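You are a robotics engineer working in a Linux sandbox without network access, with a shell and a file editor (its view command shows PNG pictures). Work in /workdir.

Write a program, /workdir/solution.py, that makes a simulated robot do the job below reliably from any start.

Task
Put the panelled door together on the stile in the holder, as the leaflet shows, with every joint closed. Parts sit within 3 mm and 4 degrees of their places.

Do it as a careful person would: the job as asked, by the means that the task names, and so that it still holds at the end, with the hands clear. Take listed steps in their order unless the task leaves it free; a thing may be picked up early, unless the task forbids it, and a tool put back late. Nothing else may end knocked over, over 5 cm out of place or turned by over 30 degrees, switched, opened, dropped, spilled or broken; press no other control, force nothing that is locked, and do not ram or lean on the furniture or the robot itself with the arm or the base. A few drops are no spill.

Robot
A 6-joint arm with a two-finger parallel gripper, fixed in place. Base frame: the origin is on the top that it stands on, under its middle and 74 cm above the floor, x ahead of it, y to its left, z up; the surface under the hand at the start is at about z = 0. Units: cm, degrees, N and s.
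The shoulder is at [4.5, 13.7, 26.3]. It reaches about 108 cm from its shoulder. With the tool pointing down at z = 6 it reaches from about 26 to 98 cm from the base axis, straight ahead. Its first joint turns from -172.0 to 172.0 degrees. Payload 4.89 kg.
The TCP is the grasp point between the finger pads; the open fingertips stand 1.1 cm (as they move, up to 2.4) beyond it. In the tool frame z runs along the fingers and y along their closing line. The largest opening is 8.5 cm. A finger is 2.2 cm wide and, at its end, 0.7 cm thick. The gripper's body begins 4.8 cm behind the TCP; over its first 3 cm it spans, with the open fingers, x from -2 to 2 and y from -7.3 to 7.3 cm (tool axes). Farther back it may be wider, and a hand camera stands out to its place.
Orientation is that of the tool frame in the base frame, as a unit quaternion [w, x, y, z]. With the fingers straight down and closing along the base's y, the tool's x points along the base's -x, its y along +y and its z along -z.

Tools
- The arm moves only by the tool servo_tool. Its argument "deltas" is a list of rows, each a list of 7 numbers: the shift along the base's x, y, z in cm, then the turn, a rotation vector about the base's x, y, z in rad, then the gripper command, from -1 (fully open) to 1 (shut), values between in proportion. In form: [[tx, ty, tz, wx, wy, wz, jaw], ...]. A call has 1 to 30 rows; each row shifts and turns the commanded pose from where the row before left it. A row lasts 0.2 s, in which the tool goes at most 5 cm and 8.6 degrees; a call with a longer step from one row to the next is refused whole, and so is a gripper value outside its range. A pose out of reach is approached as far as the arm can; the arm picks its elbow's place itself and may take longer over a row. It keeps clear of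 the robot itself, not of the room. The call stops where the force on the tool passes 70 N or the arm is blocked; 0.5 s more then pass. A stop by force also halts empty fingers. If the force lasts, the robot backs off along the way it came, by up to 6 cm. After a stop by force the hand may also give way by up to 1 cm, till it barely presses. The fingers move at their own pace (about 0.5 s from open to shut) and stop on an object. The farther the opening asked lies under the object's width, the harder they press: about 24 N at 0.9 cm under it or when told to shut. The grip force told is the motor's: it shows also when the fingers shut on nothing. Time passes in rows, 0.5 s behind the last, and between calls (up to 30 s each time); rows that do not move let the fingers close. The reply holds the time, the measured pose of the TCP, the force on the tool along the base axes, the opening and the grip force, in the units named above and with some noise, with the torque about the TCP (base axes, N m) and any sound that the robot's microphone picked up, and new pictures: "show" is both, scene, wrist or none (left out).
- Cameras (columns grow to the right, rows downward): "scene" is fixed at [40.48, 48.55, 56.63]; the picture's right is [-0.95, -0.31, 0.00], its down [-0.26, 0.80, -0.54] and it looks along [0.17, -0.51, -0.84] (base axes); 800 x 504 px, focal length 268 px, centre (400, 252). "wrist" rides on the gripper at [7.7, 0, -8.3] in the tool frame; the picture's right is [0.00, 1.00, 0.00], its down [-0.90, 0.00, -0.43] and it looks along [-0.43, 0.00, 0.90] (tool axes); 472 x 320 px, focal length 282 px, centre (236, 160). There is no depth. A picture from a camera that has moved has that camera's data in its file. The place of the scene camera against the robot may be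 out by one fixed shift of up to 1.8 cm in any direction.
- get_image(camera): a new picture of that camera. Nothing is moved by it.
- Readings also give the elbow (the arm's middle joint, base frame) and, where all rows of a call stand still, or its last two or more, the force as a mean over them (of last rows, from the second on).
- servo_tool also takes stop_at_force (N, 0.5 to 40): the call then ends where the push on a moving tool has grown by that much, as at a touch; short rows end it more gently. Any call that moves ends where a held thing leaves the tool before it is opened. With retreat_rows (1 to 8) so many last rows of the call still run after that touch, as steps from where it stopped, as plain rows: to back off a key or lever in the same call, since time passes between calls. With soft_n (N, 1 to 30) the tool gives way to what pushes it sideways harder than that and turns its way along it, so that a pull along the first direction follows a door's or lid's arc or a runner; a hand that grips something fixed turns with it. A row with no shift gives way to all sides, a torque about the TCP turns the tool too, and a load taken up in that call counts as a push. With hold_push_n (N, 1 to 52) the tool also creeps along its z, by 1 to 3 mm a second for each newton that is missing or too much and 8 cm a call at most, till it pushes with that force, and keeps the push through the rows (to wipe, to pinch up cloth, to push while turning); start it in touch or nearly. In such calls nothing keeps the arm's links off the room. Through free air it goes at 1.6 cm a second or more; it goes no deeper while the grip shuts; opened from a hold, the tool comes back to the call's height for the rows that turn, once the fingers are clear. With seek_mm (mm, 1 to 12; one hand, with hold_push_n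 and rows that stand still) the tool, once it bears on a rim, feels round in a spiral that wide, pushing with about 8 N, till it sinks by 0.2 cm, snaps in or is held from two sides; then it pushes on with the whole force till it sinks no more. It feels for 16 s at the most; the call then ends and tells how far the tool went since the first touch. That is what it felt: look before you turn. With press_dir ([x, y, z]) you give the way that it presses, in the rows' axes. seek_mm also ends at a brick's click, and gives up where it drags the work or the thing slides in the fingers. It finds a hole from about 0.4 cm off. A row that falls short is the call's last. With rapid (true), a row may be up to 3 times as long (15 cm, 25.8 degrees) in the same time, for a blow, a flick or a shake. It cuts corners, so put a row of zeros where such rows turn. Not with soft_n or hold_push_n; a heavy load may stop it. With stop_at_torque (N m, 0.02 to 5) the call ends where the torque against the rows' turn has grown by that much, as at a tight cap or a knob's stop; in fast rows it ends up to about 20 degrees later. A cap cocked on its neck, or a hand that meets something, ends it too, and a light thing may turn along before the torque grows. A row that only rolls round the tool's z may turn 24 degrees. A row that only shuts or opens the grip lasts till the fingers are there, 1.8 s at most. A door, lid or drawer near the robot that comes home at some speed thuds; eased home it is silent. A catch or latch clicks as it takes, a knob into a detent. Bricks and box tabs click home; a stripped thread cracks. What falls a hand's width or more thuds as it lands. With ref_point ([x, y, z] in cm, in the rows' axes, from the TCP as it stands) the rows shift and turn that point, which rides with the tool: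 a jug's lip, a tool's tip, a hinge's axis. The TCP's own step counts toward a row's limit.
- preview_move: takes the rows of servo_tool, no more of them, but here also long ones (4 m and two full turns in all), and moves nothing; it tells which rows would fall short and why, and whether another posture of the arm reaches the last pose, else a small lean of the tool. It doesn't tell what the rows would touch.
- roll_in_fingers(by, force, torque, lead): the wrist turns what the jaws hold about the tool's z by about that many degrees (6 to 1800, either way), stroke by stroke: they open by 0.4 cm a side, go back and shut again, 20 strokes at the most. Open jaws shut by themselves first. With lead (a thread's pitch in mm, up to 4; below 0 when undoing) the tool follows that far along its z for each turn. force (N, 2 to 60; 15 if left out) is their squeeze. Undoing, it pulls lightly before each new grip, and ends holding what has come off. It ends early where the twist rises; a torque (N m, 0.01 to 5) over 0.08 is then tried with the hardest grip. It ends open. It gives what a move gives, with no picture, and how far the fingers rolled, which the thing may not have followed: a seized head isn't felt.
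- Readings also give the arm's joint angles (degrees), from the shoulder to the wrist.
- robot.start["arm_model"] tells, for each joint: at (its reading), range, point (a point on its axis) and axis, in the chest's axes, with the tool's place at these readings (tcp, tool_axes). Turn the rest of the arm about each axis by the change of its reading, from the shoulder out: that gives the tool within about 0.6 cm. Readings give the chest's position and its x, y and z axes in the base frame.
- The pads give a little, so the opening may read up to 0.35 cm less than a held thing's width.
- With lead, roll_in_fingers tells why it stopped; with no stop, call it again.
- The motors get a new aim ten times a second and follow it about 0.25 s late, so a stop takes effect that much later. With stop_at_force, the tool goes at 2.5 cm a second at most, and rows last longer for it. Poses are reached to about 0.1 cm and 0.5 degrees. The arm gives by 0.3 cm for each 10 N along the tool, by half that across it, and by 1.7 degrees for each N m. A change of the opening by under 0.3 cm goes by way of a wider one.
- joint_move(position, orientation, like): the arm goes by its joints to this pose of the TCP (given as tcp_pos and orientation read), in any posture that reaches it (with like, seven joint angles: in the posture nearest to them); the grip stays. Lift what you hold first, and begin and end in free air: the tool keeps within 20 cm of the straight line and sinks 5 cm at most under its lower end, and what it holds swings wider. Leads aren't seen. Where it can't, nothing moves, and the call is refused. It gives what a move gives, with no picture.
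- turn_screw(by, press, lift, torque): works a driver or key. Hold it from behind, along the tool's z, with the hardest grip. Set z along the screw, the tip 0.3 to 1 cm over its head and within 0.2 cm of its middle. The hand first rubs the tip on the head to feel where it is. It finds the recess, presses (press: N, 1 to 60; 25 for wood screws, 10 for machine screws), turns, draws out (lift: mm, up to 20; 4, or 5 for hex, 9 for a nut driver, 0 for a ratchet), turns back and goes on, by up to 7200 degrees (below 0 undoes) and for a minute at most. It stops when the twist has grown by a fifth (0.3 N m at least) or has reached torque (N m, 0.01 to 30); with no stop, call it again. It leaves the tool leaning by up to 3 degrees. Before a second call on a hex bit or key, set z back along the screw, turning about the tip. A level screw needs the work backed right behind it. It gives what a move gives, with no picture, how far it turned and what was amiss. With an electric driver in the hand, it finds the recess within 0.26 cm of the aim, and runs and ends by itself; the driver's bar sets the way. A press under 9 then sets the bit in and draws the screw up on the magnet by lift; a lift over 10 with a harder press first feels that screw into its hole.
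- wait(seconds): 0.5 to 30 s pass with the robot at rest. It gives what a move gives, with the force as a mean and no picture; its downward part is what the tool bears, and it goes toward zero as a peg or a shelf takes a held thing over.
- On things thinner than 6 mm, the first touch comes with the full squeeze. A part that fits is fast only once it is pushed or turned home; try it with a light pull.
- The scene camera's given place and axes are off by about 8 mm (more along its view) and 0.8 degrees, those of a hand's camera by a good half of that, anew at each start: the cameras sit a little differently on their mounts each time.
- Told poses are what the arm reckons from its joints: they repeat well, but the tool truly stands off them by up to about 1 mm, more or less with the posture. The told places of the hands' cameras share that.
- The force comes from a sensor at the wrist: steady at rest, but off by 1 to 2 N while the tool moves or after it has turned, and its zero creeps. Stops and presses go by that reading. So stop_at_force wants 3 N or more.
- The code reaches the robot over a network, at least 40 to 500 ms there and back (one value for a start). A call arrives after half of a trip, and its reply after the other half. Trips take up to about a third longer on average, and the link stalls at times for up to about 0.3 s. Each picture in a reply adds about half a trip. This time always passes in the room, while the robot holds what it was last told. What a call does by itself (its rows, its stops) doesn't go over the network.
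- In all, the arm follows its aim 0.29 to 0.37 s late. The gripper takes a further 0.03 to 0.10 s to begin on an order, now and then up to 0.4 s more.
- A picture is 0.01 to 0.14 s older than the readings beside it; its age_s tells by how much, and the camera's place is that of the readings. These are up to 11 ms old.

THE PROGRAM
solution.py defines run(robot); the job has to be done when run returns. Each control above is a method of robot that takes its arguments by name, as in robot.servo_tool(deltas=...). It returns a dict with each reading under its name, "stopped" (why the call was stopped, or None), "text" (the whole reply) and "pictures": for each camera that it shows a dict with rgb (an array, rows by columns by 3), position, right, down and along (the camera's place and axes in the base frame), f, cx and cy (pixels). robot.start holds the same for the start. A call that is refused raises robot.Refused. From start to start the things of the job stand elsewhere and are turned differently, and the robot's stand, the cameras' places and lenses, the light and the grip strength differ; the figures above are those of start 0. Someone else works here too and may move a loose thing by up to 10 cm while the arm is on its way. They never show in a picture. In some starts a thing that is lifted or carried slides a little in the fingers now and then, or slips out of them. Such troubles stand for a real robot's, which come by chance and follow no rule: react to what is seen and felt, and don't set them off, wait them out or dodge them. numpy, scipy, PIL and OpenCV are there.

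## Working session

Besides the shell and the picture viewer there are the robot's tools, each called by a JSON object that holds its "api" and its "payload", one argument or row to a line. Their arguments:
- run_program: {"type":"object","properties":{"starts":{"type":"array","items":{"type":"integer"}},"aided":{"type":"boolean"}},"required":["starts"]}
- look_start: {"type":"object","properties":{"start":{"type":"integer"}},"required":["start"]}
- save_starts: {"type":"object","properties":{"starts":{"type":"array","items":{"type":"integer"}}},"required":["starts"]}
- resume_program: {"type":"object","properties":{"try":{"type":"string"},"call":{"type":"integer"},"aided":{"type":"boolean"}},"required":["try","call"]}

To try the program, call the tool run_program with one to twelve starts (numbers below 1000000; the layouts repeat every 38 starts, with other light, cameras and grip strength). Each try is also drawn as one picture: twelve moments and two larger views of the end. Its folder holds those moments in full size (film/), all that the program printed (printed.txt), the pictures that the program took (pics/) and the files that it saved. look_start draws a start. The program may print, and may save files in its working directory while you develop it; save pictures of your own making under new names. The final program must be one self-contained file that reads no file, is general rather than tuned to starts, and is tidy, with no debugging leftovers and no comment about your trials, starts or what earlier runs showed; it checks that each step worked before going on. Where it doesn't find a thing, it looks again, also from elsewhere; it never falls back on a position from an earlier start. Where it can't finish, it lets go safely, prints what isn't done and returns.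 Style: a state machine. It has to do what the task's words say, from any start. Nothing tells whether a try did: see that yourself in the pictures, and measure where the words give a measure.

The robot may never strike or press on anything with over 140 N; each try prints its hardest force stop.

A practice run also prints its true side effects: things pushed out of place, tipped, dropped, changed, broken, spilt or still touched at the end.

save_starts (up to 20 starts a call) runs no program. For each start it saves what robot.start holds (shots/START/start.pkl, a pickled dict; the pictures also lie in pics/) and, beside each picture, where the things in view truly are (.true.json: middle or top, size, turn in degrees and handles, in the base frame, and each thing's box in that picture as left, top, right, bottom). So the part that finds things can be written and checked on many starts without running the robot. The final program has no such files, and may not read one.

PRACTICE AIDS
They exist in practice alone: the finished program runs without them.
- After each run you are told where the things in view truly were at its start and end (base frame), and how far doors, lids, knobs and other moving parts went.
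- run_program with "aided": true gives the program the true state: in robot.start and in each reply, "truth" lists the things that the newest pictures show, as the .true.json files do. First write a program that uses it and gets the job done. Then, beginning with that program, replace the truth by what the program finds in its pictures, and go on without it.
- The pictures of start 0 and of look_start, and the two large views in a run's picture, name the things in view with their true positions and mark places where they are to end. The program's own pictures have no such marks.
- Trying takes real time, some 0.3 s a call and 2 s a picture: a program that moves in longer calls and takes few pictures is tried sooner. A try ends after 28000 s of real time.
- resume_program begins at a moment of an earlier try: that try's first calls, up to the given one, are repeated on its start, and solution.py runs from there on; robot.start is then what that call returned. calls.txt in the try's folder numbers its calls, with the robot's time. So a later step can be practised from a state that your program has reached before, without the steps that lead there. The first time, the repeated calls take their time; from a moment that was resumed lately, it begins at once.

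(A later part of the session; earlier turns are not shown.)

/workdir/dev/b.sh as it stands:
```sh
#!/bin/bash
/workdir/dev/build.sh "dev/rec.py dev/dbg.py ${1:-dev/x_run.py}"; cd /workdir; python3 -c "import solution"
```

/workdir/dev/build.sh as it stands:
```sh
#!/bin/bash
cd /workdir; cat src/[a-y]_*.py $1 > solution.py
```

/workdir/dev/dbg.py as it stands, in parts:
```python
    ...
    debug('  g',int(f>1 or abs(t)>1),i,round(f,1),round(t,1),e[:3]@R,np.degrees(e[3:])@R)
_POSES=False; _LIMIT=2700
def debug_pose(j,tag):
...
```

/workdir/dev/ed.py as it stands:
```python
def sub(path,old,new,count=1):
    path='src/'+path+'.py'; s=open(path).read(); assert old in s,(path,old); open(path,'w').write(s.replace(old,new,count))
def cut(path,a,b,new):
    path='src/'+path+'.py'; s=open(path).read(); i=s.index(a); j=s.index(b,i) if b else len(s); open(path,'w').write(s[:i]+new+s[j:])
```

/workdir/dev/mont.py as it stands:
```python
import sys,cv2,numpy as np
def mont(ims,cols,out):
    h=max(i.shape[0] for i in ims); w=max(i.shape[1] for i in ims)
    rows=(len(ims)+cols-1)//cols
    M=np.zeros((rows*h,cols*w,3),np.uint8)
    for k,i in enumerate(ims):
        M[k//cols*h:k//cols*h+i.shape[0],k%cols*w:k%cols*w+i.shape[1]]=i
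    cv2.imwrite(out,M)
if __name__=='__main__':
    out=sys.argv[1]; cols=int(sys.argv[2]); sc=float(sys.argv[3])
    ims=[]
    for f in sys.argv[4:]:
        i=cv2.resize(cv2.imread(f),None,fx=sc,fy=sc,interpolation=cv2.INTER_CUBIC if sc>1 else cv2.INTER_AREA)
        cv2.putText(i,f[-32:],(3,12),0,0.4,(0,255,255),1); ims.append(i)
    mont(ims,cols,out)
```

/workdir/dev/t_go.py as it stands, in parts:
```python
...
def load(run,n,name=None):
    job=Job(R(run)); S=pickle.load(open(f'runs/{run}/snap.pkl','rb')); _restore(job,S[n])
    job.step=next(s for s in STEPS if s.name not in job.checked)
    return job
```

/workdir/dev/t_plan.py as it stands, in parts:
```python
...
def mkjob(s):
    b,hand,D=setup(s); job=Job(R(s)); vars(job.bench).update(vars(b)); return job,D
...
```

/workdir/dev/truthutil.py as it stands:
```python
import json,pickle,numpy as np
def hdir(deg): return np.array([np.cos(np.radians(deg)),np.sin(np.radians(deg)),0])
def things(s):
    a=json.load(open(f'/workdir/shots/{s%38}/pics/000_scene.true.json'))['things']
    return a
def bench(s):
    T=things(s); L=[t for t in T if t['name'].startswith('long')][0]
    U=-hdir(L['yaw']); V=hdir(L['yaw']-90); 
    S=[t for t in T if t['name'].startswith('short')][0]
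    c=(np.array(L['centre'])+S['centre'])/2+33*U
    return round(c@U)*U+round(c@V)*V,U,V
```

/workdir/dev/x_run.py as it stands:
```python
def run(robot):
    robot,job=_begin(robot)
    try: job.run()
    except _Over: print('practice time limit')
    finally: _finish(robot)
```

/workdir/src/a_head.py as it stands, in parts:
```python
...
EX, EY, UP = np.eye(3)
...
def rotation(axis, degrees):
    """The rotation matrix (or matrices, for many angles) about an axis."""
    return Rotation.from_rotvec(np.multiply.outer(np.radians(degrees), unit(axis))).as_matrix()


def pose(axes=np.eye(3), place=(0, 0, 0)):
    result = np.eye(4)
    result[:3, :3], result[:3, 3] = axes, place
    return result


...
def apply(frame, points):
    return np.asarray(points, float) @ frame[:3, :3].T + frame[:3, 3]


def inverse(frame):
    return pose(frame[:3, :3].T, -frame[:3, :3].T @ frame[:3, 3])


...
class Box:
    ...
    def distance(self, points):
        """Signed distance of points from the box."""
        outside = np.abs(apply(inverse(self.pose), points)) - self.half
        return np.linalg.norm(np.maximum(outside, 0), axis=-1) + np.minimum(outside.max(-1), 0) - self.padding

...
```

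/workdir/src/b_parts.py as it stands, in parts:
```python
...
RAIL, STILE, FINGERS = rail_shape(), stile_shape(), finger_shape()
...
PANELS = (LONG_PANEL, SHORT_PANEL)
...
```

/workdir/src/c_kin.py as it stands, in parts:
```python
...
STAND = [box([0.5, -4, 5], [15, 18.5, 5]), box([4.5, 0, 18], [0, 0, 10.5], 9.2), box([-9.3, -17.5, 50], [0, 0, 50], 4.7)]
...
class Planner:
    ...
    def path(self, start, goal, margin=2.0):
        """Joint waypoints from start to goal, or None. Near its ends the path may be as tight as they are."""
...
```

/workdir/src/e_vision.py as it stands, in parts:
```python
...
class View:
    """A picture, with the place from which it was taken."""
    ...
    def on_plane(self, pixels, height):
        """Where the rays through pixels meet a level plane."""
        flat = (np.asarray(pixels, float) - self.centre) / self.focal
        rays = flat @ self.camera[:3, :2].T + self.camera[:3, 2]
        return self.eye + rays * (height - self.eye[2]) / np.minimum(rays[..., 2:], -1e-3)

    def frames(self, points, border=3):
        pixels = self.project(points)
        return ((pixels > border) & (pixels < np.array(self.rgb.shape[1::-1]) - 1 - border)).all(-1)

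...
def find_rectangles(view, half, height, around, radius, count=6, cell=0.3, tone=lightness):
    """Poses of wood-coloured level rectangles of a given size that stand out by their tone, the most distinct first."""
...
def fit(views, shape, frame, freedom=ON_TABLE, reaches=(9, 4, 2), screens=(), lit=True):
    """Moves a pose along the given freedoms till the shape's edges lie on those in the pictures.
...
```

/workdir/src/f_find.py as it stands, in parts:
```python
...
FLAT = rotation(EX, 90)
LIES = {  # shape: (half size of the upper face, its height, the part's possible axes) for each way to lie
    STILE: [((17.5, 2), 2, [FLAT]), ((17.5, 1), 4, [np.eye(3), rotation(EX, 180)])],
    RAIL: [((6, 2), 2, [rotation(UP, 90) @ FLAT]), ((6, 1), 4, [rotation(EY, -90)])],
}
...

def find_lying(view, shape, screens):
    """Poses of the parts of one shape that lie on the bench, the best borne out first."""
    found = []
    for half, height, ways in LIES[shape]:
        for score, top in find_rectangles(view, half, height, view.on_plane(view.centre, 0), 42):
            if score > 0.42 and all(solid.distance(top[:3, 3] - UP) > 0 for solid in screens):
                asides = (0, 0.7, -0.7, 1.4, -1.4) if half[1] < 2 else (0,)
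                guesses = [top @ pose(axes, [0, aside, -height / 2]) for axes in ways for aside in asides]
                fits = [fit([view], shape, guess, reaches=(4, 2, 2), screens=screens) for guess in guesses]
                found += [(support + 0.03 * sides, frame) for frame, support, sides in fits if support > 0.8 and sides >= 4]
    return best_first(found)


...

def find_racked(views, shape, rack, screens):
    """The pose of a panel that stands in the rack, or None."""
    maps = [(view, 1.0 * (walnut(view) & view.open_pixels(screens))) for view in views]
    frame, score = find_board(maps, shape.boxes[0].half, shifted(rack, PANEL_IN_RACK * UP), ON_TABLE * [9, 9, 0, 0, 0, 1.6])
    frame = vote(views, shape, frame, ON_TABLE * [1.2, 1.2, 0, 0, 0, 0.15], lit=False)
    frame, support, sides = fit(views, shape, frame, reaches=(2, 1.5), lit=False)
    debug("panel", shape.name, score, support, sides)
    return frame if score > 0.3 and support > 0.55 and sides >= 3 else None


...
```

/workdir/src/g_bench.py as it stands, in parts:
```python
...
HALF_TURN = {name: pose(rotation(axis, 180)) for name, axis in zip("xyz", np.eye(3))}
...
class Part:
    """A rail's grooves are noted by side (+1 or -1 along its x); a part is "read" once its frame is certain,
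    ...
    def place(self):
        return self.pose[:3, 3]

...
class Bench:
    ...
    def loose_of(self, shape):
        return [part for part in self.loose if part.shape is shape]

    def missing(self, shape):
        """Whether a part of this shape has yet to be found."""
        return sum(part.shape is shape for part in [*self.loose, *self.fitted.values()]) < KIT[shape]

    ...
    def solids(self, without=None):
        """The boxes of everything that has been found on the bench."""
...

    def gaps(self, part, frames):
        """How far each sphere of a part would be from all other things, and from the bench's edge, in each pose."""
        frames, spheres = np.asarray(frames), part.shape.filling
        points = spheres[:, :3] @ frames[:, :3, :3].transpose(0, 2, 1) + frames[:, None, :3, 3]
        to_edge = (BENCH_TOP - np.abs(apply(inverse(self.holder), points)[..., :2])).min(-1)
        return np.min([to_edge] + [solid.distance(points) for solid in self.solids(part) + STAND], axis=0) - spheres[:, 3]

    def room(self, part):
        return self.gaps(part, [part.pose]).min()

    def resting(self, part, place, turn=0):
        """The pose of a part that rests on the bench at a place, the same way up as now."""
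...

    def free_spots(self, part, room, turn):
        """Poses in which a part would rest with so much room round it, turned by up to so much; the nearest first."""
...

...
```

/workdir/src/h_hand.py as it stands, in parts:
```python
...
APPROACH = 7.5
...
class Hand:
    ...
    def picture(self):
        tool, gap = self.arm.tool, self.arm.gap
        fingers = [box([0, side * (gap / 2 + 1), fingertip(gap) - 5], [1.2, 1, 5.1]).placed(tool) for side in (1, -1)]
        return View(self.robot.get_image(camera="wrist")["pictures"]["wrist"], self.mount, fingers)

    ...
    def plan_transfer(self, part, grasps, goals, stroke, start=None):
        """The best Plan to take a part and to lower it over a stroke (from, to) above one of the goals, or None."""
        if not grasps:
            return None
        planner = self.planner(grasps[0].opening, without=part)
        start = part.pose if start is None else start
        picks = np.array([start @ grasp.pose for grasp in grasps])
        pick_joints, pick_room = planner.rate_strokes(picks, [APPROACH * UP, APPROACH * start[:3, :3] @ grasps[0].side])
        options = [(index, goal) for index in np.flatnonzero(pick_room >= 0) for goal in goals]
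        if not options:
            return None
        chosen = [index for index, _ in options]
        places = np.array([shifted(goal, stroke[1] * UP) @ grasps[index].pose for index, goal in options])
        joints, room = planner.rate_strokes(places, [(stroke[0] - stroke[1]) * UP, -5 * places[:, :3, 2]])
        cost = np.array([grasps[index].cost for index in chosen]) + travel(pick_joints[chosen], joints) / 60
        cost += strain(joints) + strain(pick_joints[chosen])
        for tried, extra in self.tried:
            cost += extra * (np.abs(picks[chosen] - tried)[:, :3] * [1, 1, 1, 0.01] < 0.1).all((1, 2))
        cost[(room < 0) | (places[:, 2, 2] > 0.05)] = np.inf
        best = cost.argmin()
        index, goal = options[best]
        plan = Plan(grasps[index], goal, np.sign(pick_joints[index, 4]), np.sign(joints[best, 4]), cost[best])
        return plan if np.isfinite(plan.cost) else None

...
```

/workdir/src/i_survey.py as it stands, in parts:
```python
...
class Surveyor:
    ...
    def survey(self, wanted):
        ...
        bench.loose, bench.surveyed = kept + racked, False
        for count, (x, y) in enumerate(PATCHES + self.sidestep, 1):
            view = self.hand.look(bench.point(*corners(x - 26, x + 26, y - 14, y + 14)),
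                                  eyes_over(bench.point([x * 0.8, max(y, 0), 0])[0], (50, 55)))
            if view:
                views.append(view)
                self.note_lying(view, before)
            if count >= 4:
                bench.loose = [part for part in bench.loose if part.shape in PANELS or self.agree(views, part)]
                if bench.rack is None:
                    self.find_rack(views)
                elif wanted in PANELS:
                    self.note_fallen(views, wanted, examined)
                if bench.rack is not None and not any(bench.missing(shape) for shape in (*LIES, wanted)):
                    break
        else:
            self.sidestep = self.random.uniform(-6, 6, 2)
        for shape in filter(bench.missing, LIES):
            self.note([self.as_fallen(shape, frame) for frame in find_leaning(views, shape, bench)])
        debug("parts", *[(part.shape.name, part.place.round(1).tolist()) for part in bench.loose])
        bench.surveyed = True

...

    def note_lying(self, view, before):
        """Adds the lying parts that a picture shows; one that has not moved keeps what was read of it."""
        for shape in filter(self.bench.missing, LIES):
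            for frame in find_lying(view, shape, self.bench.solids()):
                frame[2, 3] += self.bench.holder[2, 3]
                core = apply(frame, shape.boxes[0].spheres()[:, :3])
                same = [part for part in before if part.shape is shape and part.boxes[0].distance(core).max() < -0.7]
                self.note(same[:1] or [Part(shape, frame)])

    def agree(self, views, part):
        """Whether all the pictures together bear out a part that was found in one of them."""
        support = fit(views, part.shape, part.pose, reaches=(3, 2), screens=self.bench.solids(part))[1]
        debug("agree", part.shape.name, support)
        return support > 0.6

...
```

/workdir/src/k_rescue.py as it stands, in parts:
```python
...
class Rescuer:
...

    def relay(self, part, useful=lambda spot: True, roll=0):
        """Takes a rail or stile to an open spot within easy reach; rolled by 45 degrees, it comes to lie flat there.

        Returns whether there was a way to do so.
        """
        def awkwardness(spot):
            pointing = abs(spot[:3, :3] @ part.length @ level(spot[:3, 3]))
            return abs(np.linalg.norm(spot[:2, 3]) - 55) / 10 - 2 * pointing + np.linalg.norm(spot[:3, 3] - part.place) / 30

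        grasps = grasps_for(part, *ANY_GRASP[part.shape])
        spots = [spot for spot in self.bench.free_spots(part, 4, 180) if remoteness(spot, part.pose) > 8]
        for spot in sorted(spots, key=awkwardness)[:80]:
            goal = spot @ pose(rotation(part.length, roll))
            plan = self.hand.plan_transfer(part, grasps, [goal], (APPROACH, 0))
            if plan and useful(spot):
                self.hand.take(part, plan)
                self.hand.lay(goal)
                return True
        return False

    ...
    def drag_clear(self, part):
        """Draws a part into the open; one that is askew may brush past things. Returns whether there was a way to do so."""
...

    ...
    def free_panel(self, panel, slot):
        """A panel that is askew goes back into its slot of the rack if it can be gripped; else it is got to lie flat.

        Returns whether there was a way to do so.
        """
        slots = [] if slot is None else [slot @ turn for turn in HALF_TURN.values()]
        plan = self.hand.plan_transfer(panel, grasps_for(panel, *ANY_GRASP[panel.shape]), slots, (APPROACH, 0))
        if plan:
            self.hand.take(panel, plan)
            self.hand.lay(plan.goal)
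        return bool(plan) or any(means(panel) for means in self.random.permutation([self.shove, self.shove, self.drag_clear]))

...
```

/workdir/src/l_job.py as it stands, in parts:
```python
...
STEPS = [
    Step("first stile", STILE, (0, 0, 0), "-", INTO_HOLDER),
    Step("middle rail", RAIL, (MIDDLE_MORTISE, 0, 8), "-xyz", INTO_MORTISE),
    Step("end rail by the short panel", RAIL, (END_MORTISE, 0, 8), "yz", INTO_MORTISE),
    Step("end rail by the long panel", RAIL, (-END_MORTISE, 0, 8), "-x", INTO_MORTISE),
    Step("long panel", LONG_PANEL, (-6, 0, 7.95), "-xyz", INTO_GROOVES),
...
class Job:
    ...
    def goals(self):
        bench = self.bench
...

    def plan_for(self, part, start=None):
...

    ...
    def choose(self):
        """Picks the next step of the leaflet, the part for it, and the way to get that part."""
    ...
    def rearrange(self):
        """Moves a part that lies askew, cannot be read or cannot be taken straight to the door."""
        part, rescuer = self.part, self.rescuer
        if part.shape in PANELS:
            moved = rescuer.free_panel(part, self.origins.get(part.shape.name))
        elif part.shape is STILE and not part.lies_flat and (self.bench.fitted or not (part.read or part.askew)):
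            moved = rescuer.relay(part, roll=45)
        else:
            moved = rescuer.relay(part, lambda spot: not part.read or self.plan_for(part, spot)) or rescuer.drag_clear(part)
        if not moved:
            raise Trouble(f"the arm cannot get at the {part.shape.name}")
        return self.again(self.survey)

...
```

View /workdir/view/a.png

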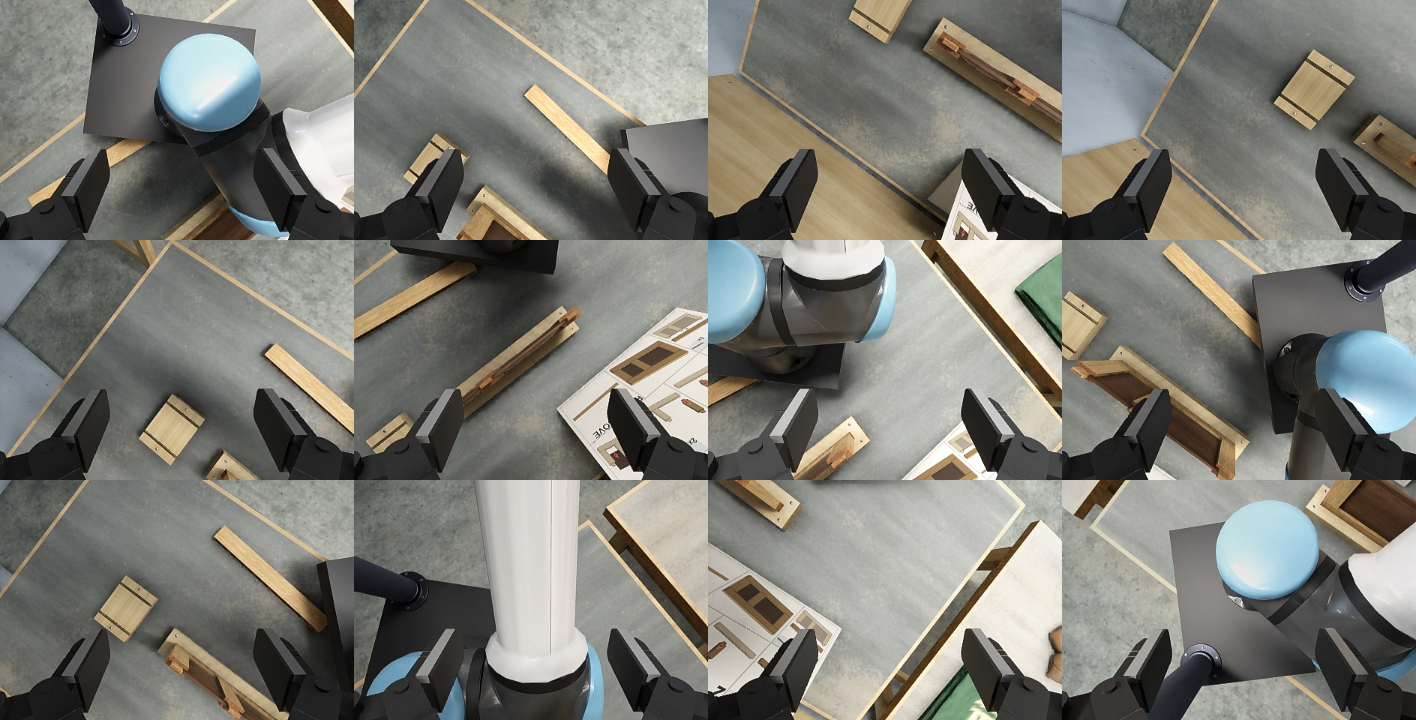

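```bash
cd /workdir && python3 - <<'EOF'
import sys,glob,cv2
sys.path.insert(0,'dev')
from mont import mont
fs=sorted(glob.glob('runs/065_start109/pics/*wrist.png'))[-15:]
mont([cv2.resize(cv2.imread(f),None,fx=.6,fy=.6) for f in fs],5,'view/a.png'); print(fs[0],fs[-1])
EOF
awk '{print $1,$2,substr($4,1,1)}' runs/065_start109/calls.txt | sed -n '575,636p' | tr '\n' ';'; sed -n '/^class View/,/^def search/p' src/e_vision.py | grep -n "STAND\|def "
```

```text
runs/065_start109/pics/662_wrist.png runs/065_start109/pics/700_wrist.png
575 1799.9 s;576 1801.3 s;577 1803.0 s;578 1809.9 s;579 1811.4 s;580 1811.5 g;581 1815.7 s;582 1815.7 g;583 1820.5 s;584 1820.6 g;585 1825.4 s;586 1825.5 g;587 1829.7 s;588 1829.8 g;589 1849.0 s;590 1855.2 s;591 1861.8 s;592 1865.2 s;593 1868.7 s;594 1869.7 s;595 1871.2 s;596 1872.8 s;597 1879.3 s;598 1879.4 g;599 1883.5 s;600 1883.6 g;601 1887.8 s;602 1887.9 g;603 1891.5 s;604 1891.6 g;605 1895.2 s;606 1895.3 g;607 1913.6 s;608 1918.7 s;609 1925.1 s;610 1928.6 s;611 1932.1 s;612 1933.1 s;613 1934.7 s;614 1936.4 s;615 1943.2 s;616 1944.3 s;617 1944.4 g;618 1948.5 s;619 1948.6 g;620 1953.3 s;621 1953.4 g;622 1957.5 s;623 1957.6 g;624 1961.8 s;625 1962.0 g;626 1966.8 s;627 1966.9 g;628 1971.0 s;629 1971.0 g;630 1975.7 s;631 1975.8 g;632 1980.6 s;633 1980.7 g;634 1984.8 s;635 1984.8 g;636 1987.2 s;4:    def __init__(self, picture, mount=np.eye(4), screens=()):
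13:    def eye(self):
16:    def relative_to(self, tool):
23:    def project(self, points, camera=None):
27:    def on_plane(self, pixels, height):
33:    def frames(self, points, border=3):
37:    def shows(self, points, screens=(), border=3):
43:    def open_pixels(self, screens):
47:    def at(self, pixels):
53:    def colours(self, points):
57:def lightness(colours):
61:def warmth(colours):
65:def is_wood(view, colours):
70:def find_rectangles(view, half, height, around, radius, count=6, cell=0.3, tone=lightness):
108:    def __init__(self, view, shape, frame, reach, screens=(), lit=True):
134:    def shifts(self, frame, camera=None):
138:    def errors(self, frame, camera=None):
142:def vote(views, shape, frame, spans, screens=(), lit=True, reach=20):
154:def fit(views, shape, frame, freedom=ON_TABLE, reaches=(9, 4, 2), screens=(), lit=True):
163:        def errors(amounts):
175:def search(maps, judge, edges, start, spans, count=6000):
```

View /workdir/view/a.png

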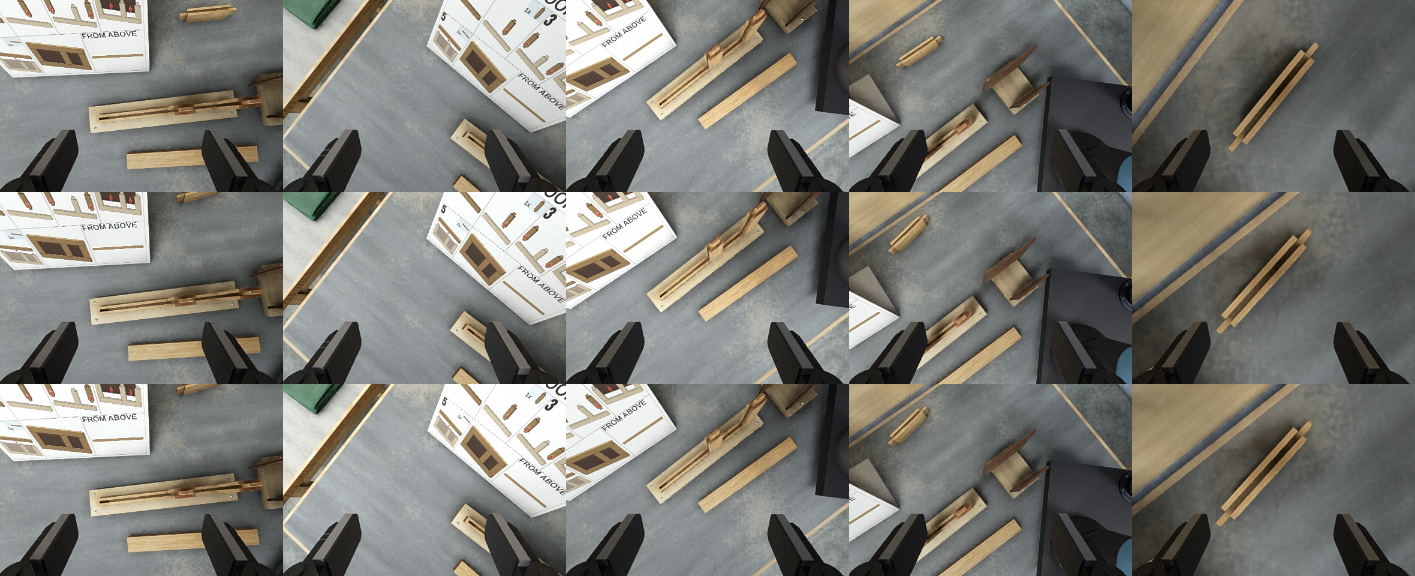

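```bash
cd /workdir && cat dev/t_plan.py | head -40; sed -n '/^class View/,/^def lightness/p' src/e_vision.py | sed -n '1,12p;33,46p'
```

```text
import sys,os,pickle,glob,json,time
sys.path.insert(0,'dev')
exec(''.join(open(f).read() for f in sorted(glob.glob('src/[a-y]_*.py')))+open('dev/dbg.py').read())
import truthutil as tu
def allthings(s):
    T=tu.things(s); W=json.load(open(f'/workdir/shots/{s%38}/pics/000_wrist.true.json'))['things']
    for w in W:
        if not any(np.allclose(w['centre'],t['centre'],atol=.3) for t in T): T.append(w)
    return T
class R:
    def __init__(s,n): s.start=pickle.load(open(f'shots/{n}/start.pkl','rb'))
def setup(s):
    c,U,V=tu.bench(s); b=Bench(); b.holder=pose(np.c_[U,V,UP],c); b.surveyed=True
    b.rack=b.holder@pose(place=[-33,0,0]); D=shifted(b.holder@HALF_TURN['z'],SEAT*UP)
    for t in allthings(s):
        Z=rotation(UP,t['yaw']); n=t['name']
        if n=='leaflet': b.leaflet=pose(Z,[*t['centre'][:2],0])
        elif 'rail' in n: b.loose.append(Part(RAIL,pose(Z@FLAT,t['centre']),read=True,grooves={1:True,-1:'twin' in n}))
        elif 'panel' in n: b.loose.append(Part(LONG_PANEL if 'long' in n else SHORT_PANEL,pose(Z,t['centre'])))
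        elif t['centre'][2]>3: b.fitted['first stile']=Part(STILE,D)
        else:
            P=pose(Z@(FLAT if t['tilt']>45 else np.eye(3)),t['centre'])
            if t['tilt']>45 and P[:3,2]@V<0: P=P@HALF_TURN['x']
            b.loose.append(Part(STILE,P))
    if b.leaflet is None: b.leaflet=b.holder@pose(rotation(UP,180),[24,-25,0])
    return b,Hand(R(s),b),D
def mkjob(s):
    b,hand,D=setup(s); job=Job(R(s)); vars(job.bench).update(vars(b)); return job,D
if __name__=='__main__':
  for s in map(int,sys.argv[1:]) if sys.argv[1:] else range(38):
   for flip in (0,1):
    job,D=mkjob(s); b=job.bench; out=[]; t0=time.time(); K=job.hand.arm.kinematics
    for p in b.loose:
        if flip and p.shape is RAIL: p.pose=p.pose@HALF_TURN['y']
    for st in STEPS:
        if st.name in b.fitted: continue
        job.step=st
        c=[p for p in b.loose if p.shape is st.shape and (st.shape is not RAIL or p.grooves[-1]==(st.name=='middle rail'))]
        if st.shape is STILE: c=sorted(c,key=lambda p:p.lies_flat)[:1]
        if not c: out.append('?'); continue
class View:
    """A picture, with the place from which it was taken."""

    def __init__(self, picture, mount=np.eye(4), screens=()):
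        self.rgb = np.asarray(picture["rgb"], np.float32)
        self.told = pose(axes_from(picture["along"], np.asarray(picture["right"])), picture["position"])
        self.camera = self.told @ mount
        self.focal = picture["f"]
        self.centre = np.array([picture["cx"], picture["cy"]]) - 0.5
        self.screens = list(screens)

    @property
    def frames(self, points, border=3):
        pixels = self.project(points)
        return ((pixels > border) & (pixels < np.array(self.rgb.shape[1::-1]) - 1 - border)).all(-1)

    def shows(self, points, screens=(), border=3):
        visible = self.frames(points, border)
        for screen in [*self.screens, *screens]:
            visible &= ~screen.hides(points, self.eye)
        return visible

    def open_pixels(self, screens):
        """A mask of the pixels through which the bench is seen past the fingers and the screens."""
        return self.shows(self.on_plane(np.indices(self.rgb.shape[1::-1]).T, 0), screens)
```

```bash
cd /workdir && cat > /tmp/t.py <<'EOF'
src=open('dev/t_plan.py').read().split("if __name__")[0]; exec(src)
job,D=mkjob(33); b=job.bench; b.door=D
b.loose=[p for p in b.loose if p.shape is not RAIL]
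for st in STEPS[1:3]: job.step=st; b.fitted[st.name]=Part(RAIL,job.goals[0])
job.step=STEPS[3]
for up in (-90,90):
  rail=Part(RAIL,pose(rotation(UP,-35)@rotation(EY,up),[58,-28.5,2]),read=True); b.loose.append(rail)
  t=time.time(); print(rail.up,bool(job.plan_for(rail)),[bool(job.plan_for(rail,s)) for s in b.free_spots(rail,4,180)[:12]],time.time()-t); b.loose.pop()
job,D=mkjob(36); b=job.bench; b.loose=[]
for f in sorted(glob.glob('runs/065_start112/pics/*wrist.png'))[-12:]:
    J=json.load(open(f[:-3]+'json')); J['rgb']=cv2.imread(f)[...,::-1]; v=View(J)
    print(f[-13:],[(x[:2,3].round(1),round(b.room(Part(STILE,x)),1)) for x in find_lying(v,STILE,b.solids())[:1]],[(x[:2,3].round(1)) for x in find_lying(v,STILE,b.solids()+STAND)[:1]])
EOF
python3 /tmp/t.py
```

```text
[1. 0. 0.] False [False, False, False, False, False, False, False, False, False, False, False, False] 1.3363630771636963
[-1.  0.  0.] True [True, True, True, True, True, True, True, True, True, True, True, True] 1.4625322818756104
963_wrist.png [] []
965_wrist.png [] []
967_wrist.png [] []
969_wrist.png [] []
971_wrist.png [] []
985_wrist.png [] []
987_wrist.png [] []
989_wrist.png [] []
991_wrist.png [] []
993_wrist.png [] []
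996_wrist.png [] []
999_wrist.png [] []
```

```bash
cd /workdir && sed -n '/^def lightness/,/^def search/p' src/e_vision.py; cat > /tmp/t.py <<'EOF'
src=open('dev/t_plan.py').read().split("if __name__")[0]; exec(src)
job,D=mkjob(36); b=job.bench; b.loose=[]
T=pose(rotation(UP,-52)@FLAT,[23.5,-20.8,1])
for f in sorted(glob.glob('runs/065_start112/pics/*wrist.png'))[-40:]:
    J=json.load(open(f[:-3]+'json')); J['rgb']=cv2.imread(f)[...,::-1]; v=View(J)
    if not v.frames(T[:3,3]): continue
    R_=[(round(s,2),t[:2,3].round(1)) for s,t in find_rectangles(v,(17.5,2),2,v.on_plane(v.centre,0),42) if np.linalg.norm(t[:2,3]-T[:2,3])<8]
    print(f[-13:],R_,[fit([v],STILE,T,reaches=(4,2,2),screens=s)[1:] for s in ([],STAND)])
EOF
python3 /tmp/t.py | sed 's/np\.[a-z0-9]*//g'
```

```text
def lightness(colours):
    return np.log(colours[..., 0] + 12)


def warmth(colours):
    return np.log((colours[..., 0] + 4) / (colours[..., 2] + 4))


def is_wood(view, colours):
    """Which colours are warmer than the usual one of the picture, which is the bench's."""
    return warmth(colours) > min(np.median(warmth(view.rgb[::4, ::4])) + 0.07, 0.19)


def find_rectangles(view, half, height, around, radius, count=6, cell=0.3, tone=lightness):
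    """Poses of wood-coloured level rectangles of a given size that stand out by their tone, the most distinct first."""
    span = np.arange(-radius - half[0], radius + half[0], cell)
    grid = np.stack(np.broadcast_arrays(around[0] + span, around[1] + span[:, None], height), -1)
    colours, shown = view.at(view.project(grid)), view.frames(grid)
    slope = np.dstack(np.gradient(cv2.GaussianBlur(tone(colours), (0, 0), 1.1))[::-1]) * shown[..., None]
    slope /= np.maximum(np.linalg.norm(slope, axis=-1, keepdims=True), 0.06)
    layers = np.dstack([slope, is_wood(view, colours) & shown]).astype(np.float32)
    size, middle = (len(span), len(span)), (len(span) - 1) / 2
    long, short = (int(round(h / cell)) for h in half)
    best, best_angle = np.zeros(size, np.float32), np.zeros(size)
    for angle in np.arange(0, 180, 1.5 if half[0] > 10 else 4):
        warp = cv2.getRotationMatrix2D((middle, middle), angle, 1)
        sx, sy, wood = cv2.split(cv2.warpAffine(layers, warp, size))
        cos, sin, _ = heading(angle).astype(np.float32)
        ends = cv2.blur(cos * sx + sin * sy, (1, 2 * short - 1))
        flanks = cv2.blur(cos * sy - sin * sx, (2 * long - 1, 1))
        sides = np.array([np.roll(ends, long, 1), -np.roll(ends, -long, 1),
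                          np.roll(flanks, short, 0), -np.roll(flanks, -short, 0)])
        score = (0.7 * sides.mean(0) + 0.3 * sides.min(0)) * cv2.blur(wood, (2 * long - 1, 2 * short - 1))
        score = cv2.warpAffine(score, warp, size, flags=cv2.INTER_LINEAR | cv2.WARP_INVERSE_MAP)
        best_angle[score > best] = angle
        best = np.maximum(best, score)
    best[np.linalg.norm(grid[..., :2] - around[:2], axis=-1) > radius] = 0
    found = []
    while len(found) < count and best.max() > 0.25:
        row, column = np.unravel_index(best.argmax(), size)
        found.append((float(best[row, column]), pose(rotation(UP, best_angle[row, column]), grid[row, column])))
        cv2.circle(best, (int(column), int(row)), int(2.5 / cell), 0, -1)
    return found


class Match:
    """The visible edge points of a shape, and the steps in a picture within reach pixels across each of them.

    An edge of a "lit" shape is a step from light to dark on its upper faces; else it is any change of colour.
    """

    def __init__(self, view, shape, frame, reach, screens=(), lit=True):
        edges = shape.edges
        points, faces = apply(frame, edges["point"]), edges["facing"] @ frame[:3, :3].T
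        keep = ((unit(view.eye - points) * faces).sum(1) > 0.1) & view.shows(points, [*screens, *shape.at(frame)])
        if lit and shape.boxes:
            keep &= faces[:, 2] > 0.7
        self.view, self.edges, self.reach = view, edges[keep], reach
        points, faces, outward = points[keep], faces[keep], self.edges["outward"] @ frame[:3, :3].T
        self.pixels = view.project(points)
        tangents = unit(view.project(points + 0.02 * np.cross(faces, outward)) - self.pixels)
        self.normals = tangents[:, ::-1] * [1, -1]
        self.normals *= np.sign(((view.project(points + 0.02 * outward) - self.pixels) * self.normals).sum(1))[:, None]
        offsets = np.arange(-reach - 3, reach + 3.1, 0.5)
        across = self.pixels[:, None] + self.normals[:, None] * offsets[:, None]
        colours = np.mean([view.at(across + tangents[:, None] * t) for t in (-1.2, 0, 1.2)], 0) + 12
        contrast, drop = (-2 * gaussian_filter1d(tone, 1.5, axis=1, order=1) for tone in (np.log(colours), colours ** GAMMA))
        contrast, drop = (step[..., 0] if lit else np.abs(step).mean(-1) for step in (contrast, drop))
        self.strength = np.tanh(np.maximum(contrast, 0) / 0.15)
        peak = (drop >= np.roll(drop, 1, 1)) & (drop > np.roll(drop, -1, 1)) & (np.abs(offsets) <= reach)
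        peak &= drop >= 0.4 * lit * (drop * peak).max(1, keepdims=True)
        merit = np.where(peak & (contrast > 0.035), np.minimum(contrast, 0.12) * (1 - 0.5 * np.abs(offsets) / reach), 0)
        best, rows = np.clip(merit.argmax(1), 1, len(offsets) - 2), np.arange(len(points))
        before, top, after = drop[rows, best - 1], drop[rows, best], drop[rows, best + 1]
        self.offsets = offsets[best] + 0.25 * (before - after) / np.minimum(before - 2 * top + after, -1e-9)
        self.found = merit.max(1) > 0

    def shifts(self, frame, camera=None):
        """By how many pixels the edge points move across their edges if the shape or the camera stands otherwise."""
        return ((self.view.project(apply(frame, self.edges["point"]), camera) - self.pixels) * self.normals).sum(1)

    def errors(self, frame, camera=None):
        return (self.shifts(frame, camera) - self.offsets)[self.found]


def vote(views, shape, frame, spans, screens=(), lit=True, reach=20):
    """The pose within +/- spans (three rows of shift and turn) at which a shape's edges meet the most contrast."""
    grid = np.array(list(itertools.product(np.linspace(-1, 1, 23), repeat=3)), np.float32)
    score = -0.5 * np.abs(grid).sum(1)
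    for view in views:
        match = Match(view, shape, frame, reach, screens, lit)
        rates = np.array([10 * match.shifts(stepped(frame, span / 10)) for span in spans], np.float32)
        columns = np.clip(2 * (grid @ rates + reach + 3) + 0.5, 0, match.strength.shape[1] - 1).astype(int)
        score += match.strength[np.arange(len(match.edges)), columns].sum(1)
    return stepped(frame, grid[score.argmax()] @ spans)


def fit(views, shape, frame, freedom=ON_TABLE, reaches=(9, 4, 2), screens=(), lit=True):
    """Moves a pose along the given freedoms till the shape's edges lie on those in the pictures.

    Returns the pose, the share of the visible edges that the pictures bear out, and how many sides were in view.
    """
    stiffness = 0.3 * np.linalg.norm(freedom * [1, 1, 1, 8, 8, 8], axis=1)
    for reach in reaches:
        matches = [Match(view, shape, frame, reach, screens, lit) for view in views]

        def errors(amounts):
            moved = stepped(frame, amounts @ freedom)
            return np.concatenate([match.errors(moved) for match in matches] + [amounts * stiffness])

        amounts = least_squares(errors, np.zeros(len(freedom)), loss="cauchy", f_scale=reach / 5, max_nfev=15).x
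        frame = stepped(frame, amounts @ freedom)
    sides = np.concatenate([match.edges["side"] for match in matches])
    borne_out = np.concatenate([m.edges["side"][m.found][np.abs(m.errors(frame)) < 1.1] for m in matches])
    shares = [(borne_out == side).sum() / count for side, count in enumerate(np.bincount(sides)) if count >= 3]
    return frame, float(np.mean(shares)) if shares else 0.0, len(shares)


def search(maps, judge, edges, start, spans, count=6000):
885_wrist.png [(0.59, array([ 24. , -20.6])), (0.37, array([ 25.5, -23. ])), (0.36, array([ 21., -17.]))] [(0.7678571428571428, 4), (0.9761904761904763, 3)]
887_wrist.png [] [(0.7611111111111111, 3), (0.7611111111111111, 3)]
893_wrist.png [(0.56, array([ 23. , -20.5])), (0.31, array([ 21.8, -18.4])), (0.3, array([ 26.3, -24.7])), (0.25, array([ 27.8, -26.8]))] [(0.6319444444444444, 4), (0.9090909090909092, 3)]
895_wrist.png [] [(0.6180555555555556, 4), (0.8444895199459094, 3)]
916_wrist.png [] [(0.6666666666666666, 3), (1.0, 2)]
920_wrist.png [(0.49, array([ 23.6, -21.1])), (0.42, array([ 21.5, -18.4])), (0.35, array([ 25.7, -23.8])), (0.29, array([ 27.2, -25.9]))] [(0.7073412698412698, 4), (1.0, 3)]
922_wrist.png [(0.71, array([ 23.5, -21.3])), (0.41, array([ 25.3, -23.4])), (0.38, array([ 27.1, -25.5])), (0.29, array([ 22. , -19.2]))] [(0.75, 4), (1.0, 3)]
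928_wrist.png [] [(0.17083333333333334, 4), (0.2200617283950617, 3)]
930_wrist.png [(0.64, array([ 23.2, -21.1])), (0.38, array([ 26.5, -25.3])), (0.38, array([ 20.5, -17.5])), (0.33, array([ 25. , -23.2]))] [(0.7013888888888888, 4), (1.0, 3)]
936_wrist.png [(0.33, array([ 23.6, -21.2]))] [(1.0, 3), (1.0, 3)]
955_wrist.png [(0.56, array([ 23.4, -20.6])), (0.43, array([ 21.3, -18.2])), (0.4, array([ 25.8, -23.9])), (0.32, array([ 27.9, -26.6]))] [(0.7222222222222222, 4), (1.0, 3)]
957_wrist.png [(0.41, array([ 23.7, -21. ])), (0.39, array([ 27. , -25.5])), (0.32, array([ 25.5, -23.4]))] [(1.0, 3), (1.0, 3)]
963_wrist.png [] [(0.4361111111111111, 4), (0.5890432098765432, 3)]
965_wrist.png [(0.41, array([ 23.4, -21.1])), (0.3, array([ 21.6, -18.4])), (0.29, array([ 26.7, -25.3]))] [(0.6319444444444444, 4), (0.9271708683473389, 3)]
971_wrist.png [(0.26, array([ 23.6, -21.4]))] [(1.0, 3), (1.0, 3)]
985_wrist.png [(0.4, array([ 21.1, -17.6])), (0.34, array([ 23.5, -20.6])), (0.32, array([ 25. , -22.7]))] [(0.7687499999999999, 3), (1.0, 2)]
989_wrist.png [(0.61, array([ 23. , -20.6])), (0.4, array([ 21.8, -18.5])), (0.33, array([ 26.3, -24.5]))] [(0.7001984126984127, 4), (1.0, 3)]
991_wrist.png [(0.86, array([ 23.4, -21. ])), (0.41, array([ 25.2, -23.4])), (0.37, array([ 27. , -25.5])), (0.34, array([ 19.5, -15.9]))] [(0.7361111111111112, 4), (1.0, 3)]
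999_wrist.png [] [(0.23333333333333334, 4), (0.08529741863075196, 3)]
```

```bash
cd /workdir && cat > /tmp/e.py <<'EOF'
exec(open('dev/ed.py').read())
sub('h_hand','["wrist"], self.mount, fingers)','["wrist"], self.mount, fingers + STAND)')
sub('g_bench','''    def gaps(self, part, frames):
        """How far each sphere of a part would be from all other things, and from the bench's edge, in each pose."""''','''    def gaps(self, part, frames, overhead=STAND):
        """How far each sphere of a part would be from all other things, and from the bench's edge, in each pose."""''')
sub('g_bench',"for solid in self.solids(part) + STAND]","for solid in [*self.solids(part), *overhead]]")
sub('g_bench',"return self.gaps(part, [part.pose]).min()","return self.gaps(part, [part.pose], overhead=()).min()")
sub('h_hand','''        if not grasps:
            return None
        planner = self.planner(grasps[0].opening, without=part)
        start = part.pose if start is None else start
''','''        start = part.pose if start is None else start
        if not grasps or STAND[0].distance(apply(start, part.shape.filling[:, :3])).min() < 1:
            return None
        planner = self.planner(grasps[0].opening, without=part)
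''')
sub('f_find','''def find_lying(view, shape, screens):
    """Poses of the parts of one shape that lie on the bench, the best borne out first."""''','''def find_lying(view, shape, screens, least_sides):
    """Poses of the parts of one shape that lie on the bench with so many sides in view, the best borne out first."""''')
sub('f_find',"if support > 0.8 and sides >= 4]","if support > 0.8 and sides >= least_sides]")
sub('i_survey',"def note_lying(self, view, before):","def note_lying(self, view, before, least_sides=4):")
sub('i_survey',"find_lying(view, shape, self.bench.solids())","find_lying(view, shape, self.bench.solids(), least_sides)")
sub('i_survey',"                bench.loose = [part for part in bench.loose if part.shape in PANELS or self.agree(views, part)]\n","                self.cross_check(views)\n")
sub('i_survey','''        debug("parts",''','''        for view in views:
            if any(bench.missing(shape) for shape in LIES):
                self.note_lying(view, before, least_sides=3)
                self.cross_check(views)
        debug("parts",''')
cut('i_survey',"    def agree(","    def find_rack",'''    def cross_check(self, views):
        """Strikes out the lying parts that were found in one picture but are not borne out by all of them together."""
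        bench = self.bench
        bench.loose = [part for part in bench.loose if part.shape in PANELS or part.askew
                       or fit(views, part.shape, part.pose, reaches=(3, 2), screens=bench.solids(part))[1] > 0.6]

''')
sub('l_job','''            moved = rescuer.relay(part, lambda spot: not part.read or self.plan_for(part, spot)) or rescuer.drag_clear(part)
        if not moved:''','''            moved = rescuer.relay(part, lambda spot: not part.read or self.plan_for(part, spot))
            moved = moved or (not part.lies_flat and rescuer.relay(part, rolls=(45, -45)))
        if not (moved or rescuer.drag_clear(part)):''')
sub('l_job',"rescuer.relay(part, roll=45)","rescuer.relay(part, rolls=(45, -45))")
sub('k_rescue',"True, roll=0)","True, rolls=(0,))")
sub('k_rescue','''            goal = spot @ pose(rotation(part.length, roll))
            plan = self.hand.plan_transfer(part, grasps, [goal], (APPROACH, 0))''','''            goals = [spot @ pose(rotation(part.length, roll)) for roll in rolls]
            plan = self.hand.plan_transfer(part, grasps, goals, (APPROACH, 0))''')
sub('k_rescue',"                self.hand.lay(goal)\n","                self.hand.lay(plan.goal)\n")
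EOF
python3 /tmp/e.py; sed -n '/def relative_to/,/^$/p' src/e_vision.py
cat > dev/t_dead.py <<'EOF'
src=open('dev/t_plan.py').read().split("if __name__")[0]; exec(src)
def debug(*a): pass
def trial(seed):
    rng=np.random.default_rng(seed); s=int(rng.integers(38)); job,D=mkjob(s); b=job.bench; h=job.hand; k=int(rng.choice(KS))
    if k==0 and 'first stile' in b.fitted: k=6
    for i,st in enumerate(STEPS[:k+1]):
        job.step=st
        if st.name in b.fitted: b.door=D; job.checked.add(st.name); continue
        c=sorted([p for p in b.loose if p.shape is st.shape and (st.shape is not RAIL or p.grooves[-1]==(st.name=='middle rail'))],key=lambda p:p.lies_flat)
        if not c: return None
        part=c[0]; job.origins[st.name]=part.pose
        if i<k: b.loose.remove(part); b.fitted[st.name]=Part(st.shape,job.goals[0]); job.checked.add(st.name); b.door=D
    a,g=part.place.copy(),job.goals[0][:3,3]
    for _ in range(999):
        ax=FLAT@HALF_TURN[rng.choice(list('-xyz'))][:3,:3]
        if part.shape in LIES and rng.random()<0.35: ax=LIES[part.shape][1][2][0]@HALF_TURN[rng.choice(list('-xyz'))][:3,:3]
        part.pose=pose(rotation(UP,rng.uniform(0,360))@ax); part.pose=b.resting(part,a+(g-a)*rng.random()+rng.normal(0,12,3))
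        if b.room(part)>0.05: break
    first=f"{seed} L{s} {job.step.name[:20]} at {apply(inverse(b.holder),part.place).round()[:2]} r={np.linalg.norm(part.place):.0f} up={part.up}"; log=[]
    job.surveyor.read_rails=lambda:b.loose_of(RAIL); job.surveyor.look_in_rack=lambda *a:0; job.surveyor.read_stile=lambda p:setattr(p,'read',True)
    held=[None]
    h.take=lambda p,pl:held.__setitem__(0,p)
    def lay(g):
        p=held[0]; log.append('lay'); was=p.lies_flat
        if 0.5<abs(g[2,1])<0.9: g=max([g@pose(rotation(p.length,r)) for r in (45,-45)],key=lambda f:abs(f[2,1])); log.append('roll')
        p.pose=g; p.pose=b.resting(p,p.place)
    h.lay=lay; arm=h.arm; arm.open_to=h.go=h.touch=h.shift=arm.line=lambda *a,**k:0; arm.wipe=lambda *a:log.append('drag'); job.rescuer.scoop=lambda *a:0
    t=time.time()
    for n in range(5):
        try:
            st=job.choose()
            if st not in (job.take,job.join): st=st()
        except Trouble as e: return first+f" {log} TROUBLE {e}"
        if st in (job.take,job.join): return f"ok{n}"
    return first+f" {log} LOOP {time.time()-t:.0f}s"
KS=[int(c) for c in sys.argv[3]]
import multiprocessing as mp
with mp.Pool(2) as p:
    C=collections.Counter()
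    for r in p.imap_unordered(trial,range(int(sys.argv[1]),int(sys.argv[2]))):
        if r and r.startswith('ok'): C[r]+=1
        elif r: print(r,flush=True)
print(C)
EOF
time OMP_NUM_THREADS=1 timeout 560 python3 dev/t_dead.py 0 150 01233666
```

```text
    def relative_to(self, tool):
        """The same picture with its told place given in the tool's frame, and nothing counted as hidden."""
        view = copy.copy(self)
        view.camera = view.told = inverse(tool) @ self.told
        view.screens = []
        return view

23 L1 closing stile at [-13.  30.] r=24 up=[-0.  0. -1.] [] TROUBLE the arm cannot get at the stile
30 L4 middle rail at [ 17. -27.] r=79 up=[ 1.  0. -0.] [] TROUBLE the arm cannot get at the rail
66 L35 closing stile at [-18.  21.] r=17 up=[ 0. -0. -1.] [] TROUBLE the arm cannot get at the stile
97 L5 closing stile at [-23.  27.] r=19 up=[ 0.  1. -0.] [] TROUBLE the arm cannot get at the stile
Counter({'ok0': 118, 'ok1': 28})
real	0m54.666s
user	1m46.179s
sys	0m0.261s
```

```bash
cd /workdir && time OMP_NUM_THREADS=1 timeout 200 python3 dev/t_dead.py 150 500 01233666;  time OMP_NUM_THREADS=1 timeout 360 python3 dev/t_dead.py 0 80 45
```

```text
193 L24 end rail by the long at [58. -8.] r=112 up=[-0. -1. -0.] [] TROUBLE the arm cannot get at the rail
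191 L4 closing stile at [-26.  14.] r=20 up=[ 0. -1.  0.] [] TROUBLE the arm cannot get at the stile
200 L1 closing stile at [-20.  22.] r=19 up=[-0. -0. -1.] [] TROUBLE the arm cannot get at the stile
235 L25 end rail by the long at [ 30. -28.] r=90 up=[-1. -0. -0.] [] TROUBLE the arm cannot get at the rail
236 L20 closing stile at [-17.  24.] r=21 up=[ 0. -1.  0.] [] TROUBLE the arm cannot get at the stile
286 L11 end rail by the long at [ 24. -27.] r=88 up=[-1. -0. -0.] [] TROUBLE the arm cannot get at the rail
332 L16 middle rail at [ 14. -26.] r=83 up=[-1.  0.  0.] [] TROUBLE the arm cannot get at the rail
5 L25 short panel at [-24.  14.] r=21 up=[-0. -1.  0.] ['lay'] TROUBLE the arm cannot get at the short panel
4 L27 short panel at [-31.  24.] r=17 up=[ 0. -1. -0.] ['lay'] TROUBLE the arm cannot get at the short panel
13 L34 short panel at [-30.  17.] r=21 up=[ 0. -1.  0.] [] TROUBLE the arm cannot get at the short panel
10 L29 short panel at [-27.  26.] r=15 up=[ 0. -1.  0.] ['lay'] TROUBLE the arm cannot get at the short panel
21 L11 short panel at [-41.  17.] r=10 up=[ 0.  1. -0.] [] TROUBLE the arm cannot get at the short panel
20 L33 long panel at [-31.  18.] r=13 up=[ 0. -1. -0.] ['lay'] TROUBLE the arm cannot get at the long panel
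27 L0 short panel at [-44.  22.] r=4 up=[-0. -1.  0.] [] TROUBLE the arm cannot get at the short panel
35 L3 long panel at [-44.  22.] r=8 up=[-0.  1. -0.] [] TROUBLE the arm cannot get at the long panel
40 L21 short panel at [-44.  17.] r=15 up=[-0.  1. -0.] [] TROUBLE the arm cannot get at the short panel
39 L37 short panel at [-36.  22.] r=12 up=[-0.  1.  0.] ['lay'] TROUBLE the arm cannot get at the short panel
42 L3 short panel at [-40.  14.] r=17 up=[-0. -1. -0.] [] TROUBLE the arm cannot get at the short panel
45 L35 short panel at [-29.  26.] r=5 up=[-0. -1.  0.] [] TROUBLE the arm cannot get at the short panel
46 L19 short panel at [-36.  16.] r=18 up=[0. 1. 0.] [] TROUBLE the arm cannot get at the short panel
51 L14 short panel at [-42.  21.] r=10 up=[-0.  1.  0.] [] TROUBLE the arm cannot get at the short panel
76 L21 short panel at [-38.  22.] r=8 up=[ 0. -1. -0.] [] TROUBLE the arm cannot get at the short panel
69 L2 short panel at [-38.  18.] r=15 up=[-0.  1.  0.] ['lay'] TROUBLE the arm cannot get at the short panel
77 L2 short panel at [-56. -11.] r=42 up=[-0.  1. -0.] [] TROUBLE the arm cannot get at the short panel
79 L4 short panel at [-26.  16.] r=19 up=[-0. -1. -0.] ['lay'] TROUBLE the arm cannot get at the short panel
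Counter({'ok1': 51, 'ok2': 11})
real	3m20.012s
user	0m0.531s
sys	0m0.128s

real	3m51.644s
user	7m29.648s
sys	0m1.046s
```

```bash
cd /workdir && sed -i 's/_LIMIT=2700/_LIMIT=2100/' dev/dbg.py && dev/b.sh
```

```text
(no output)
```

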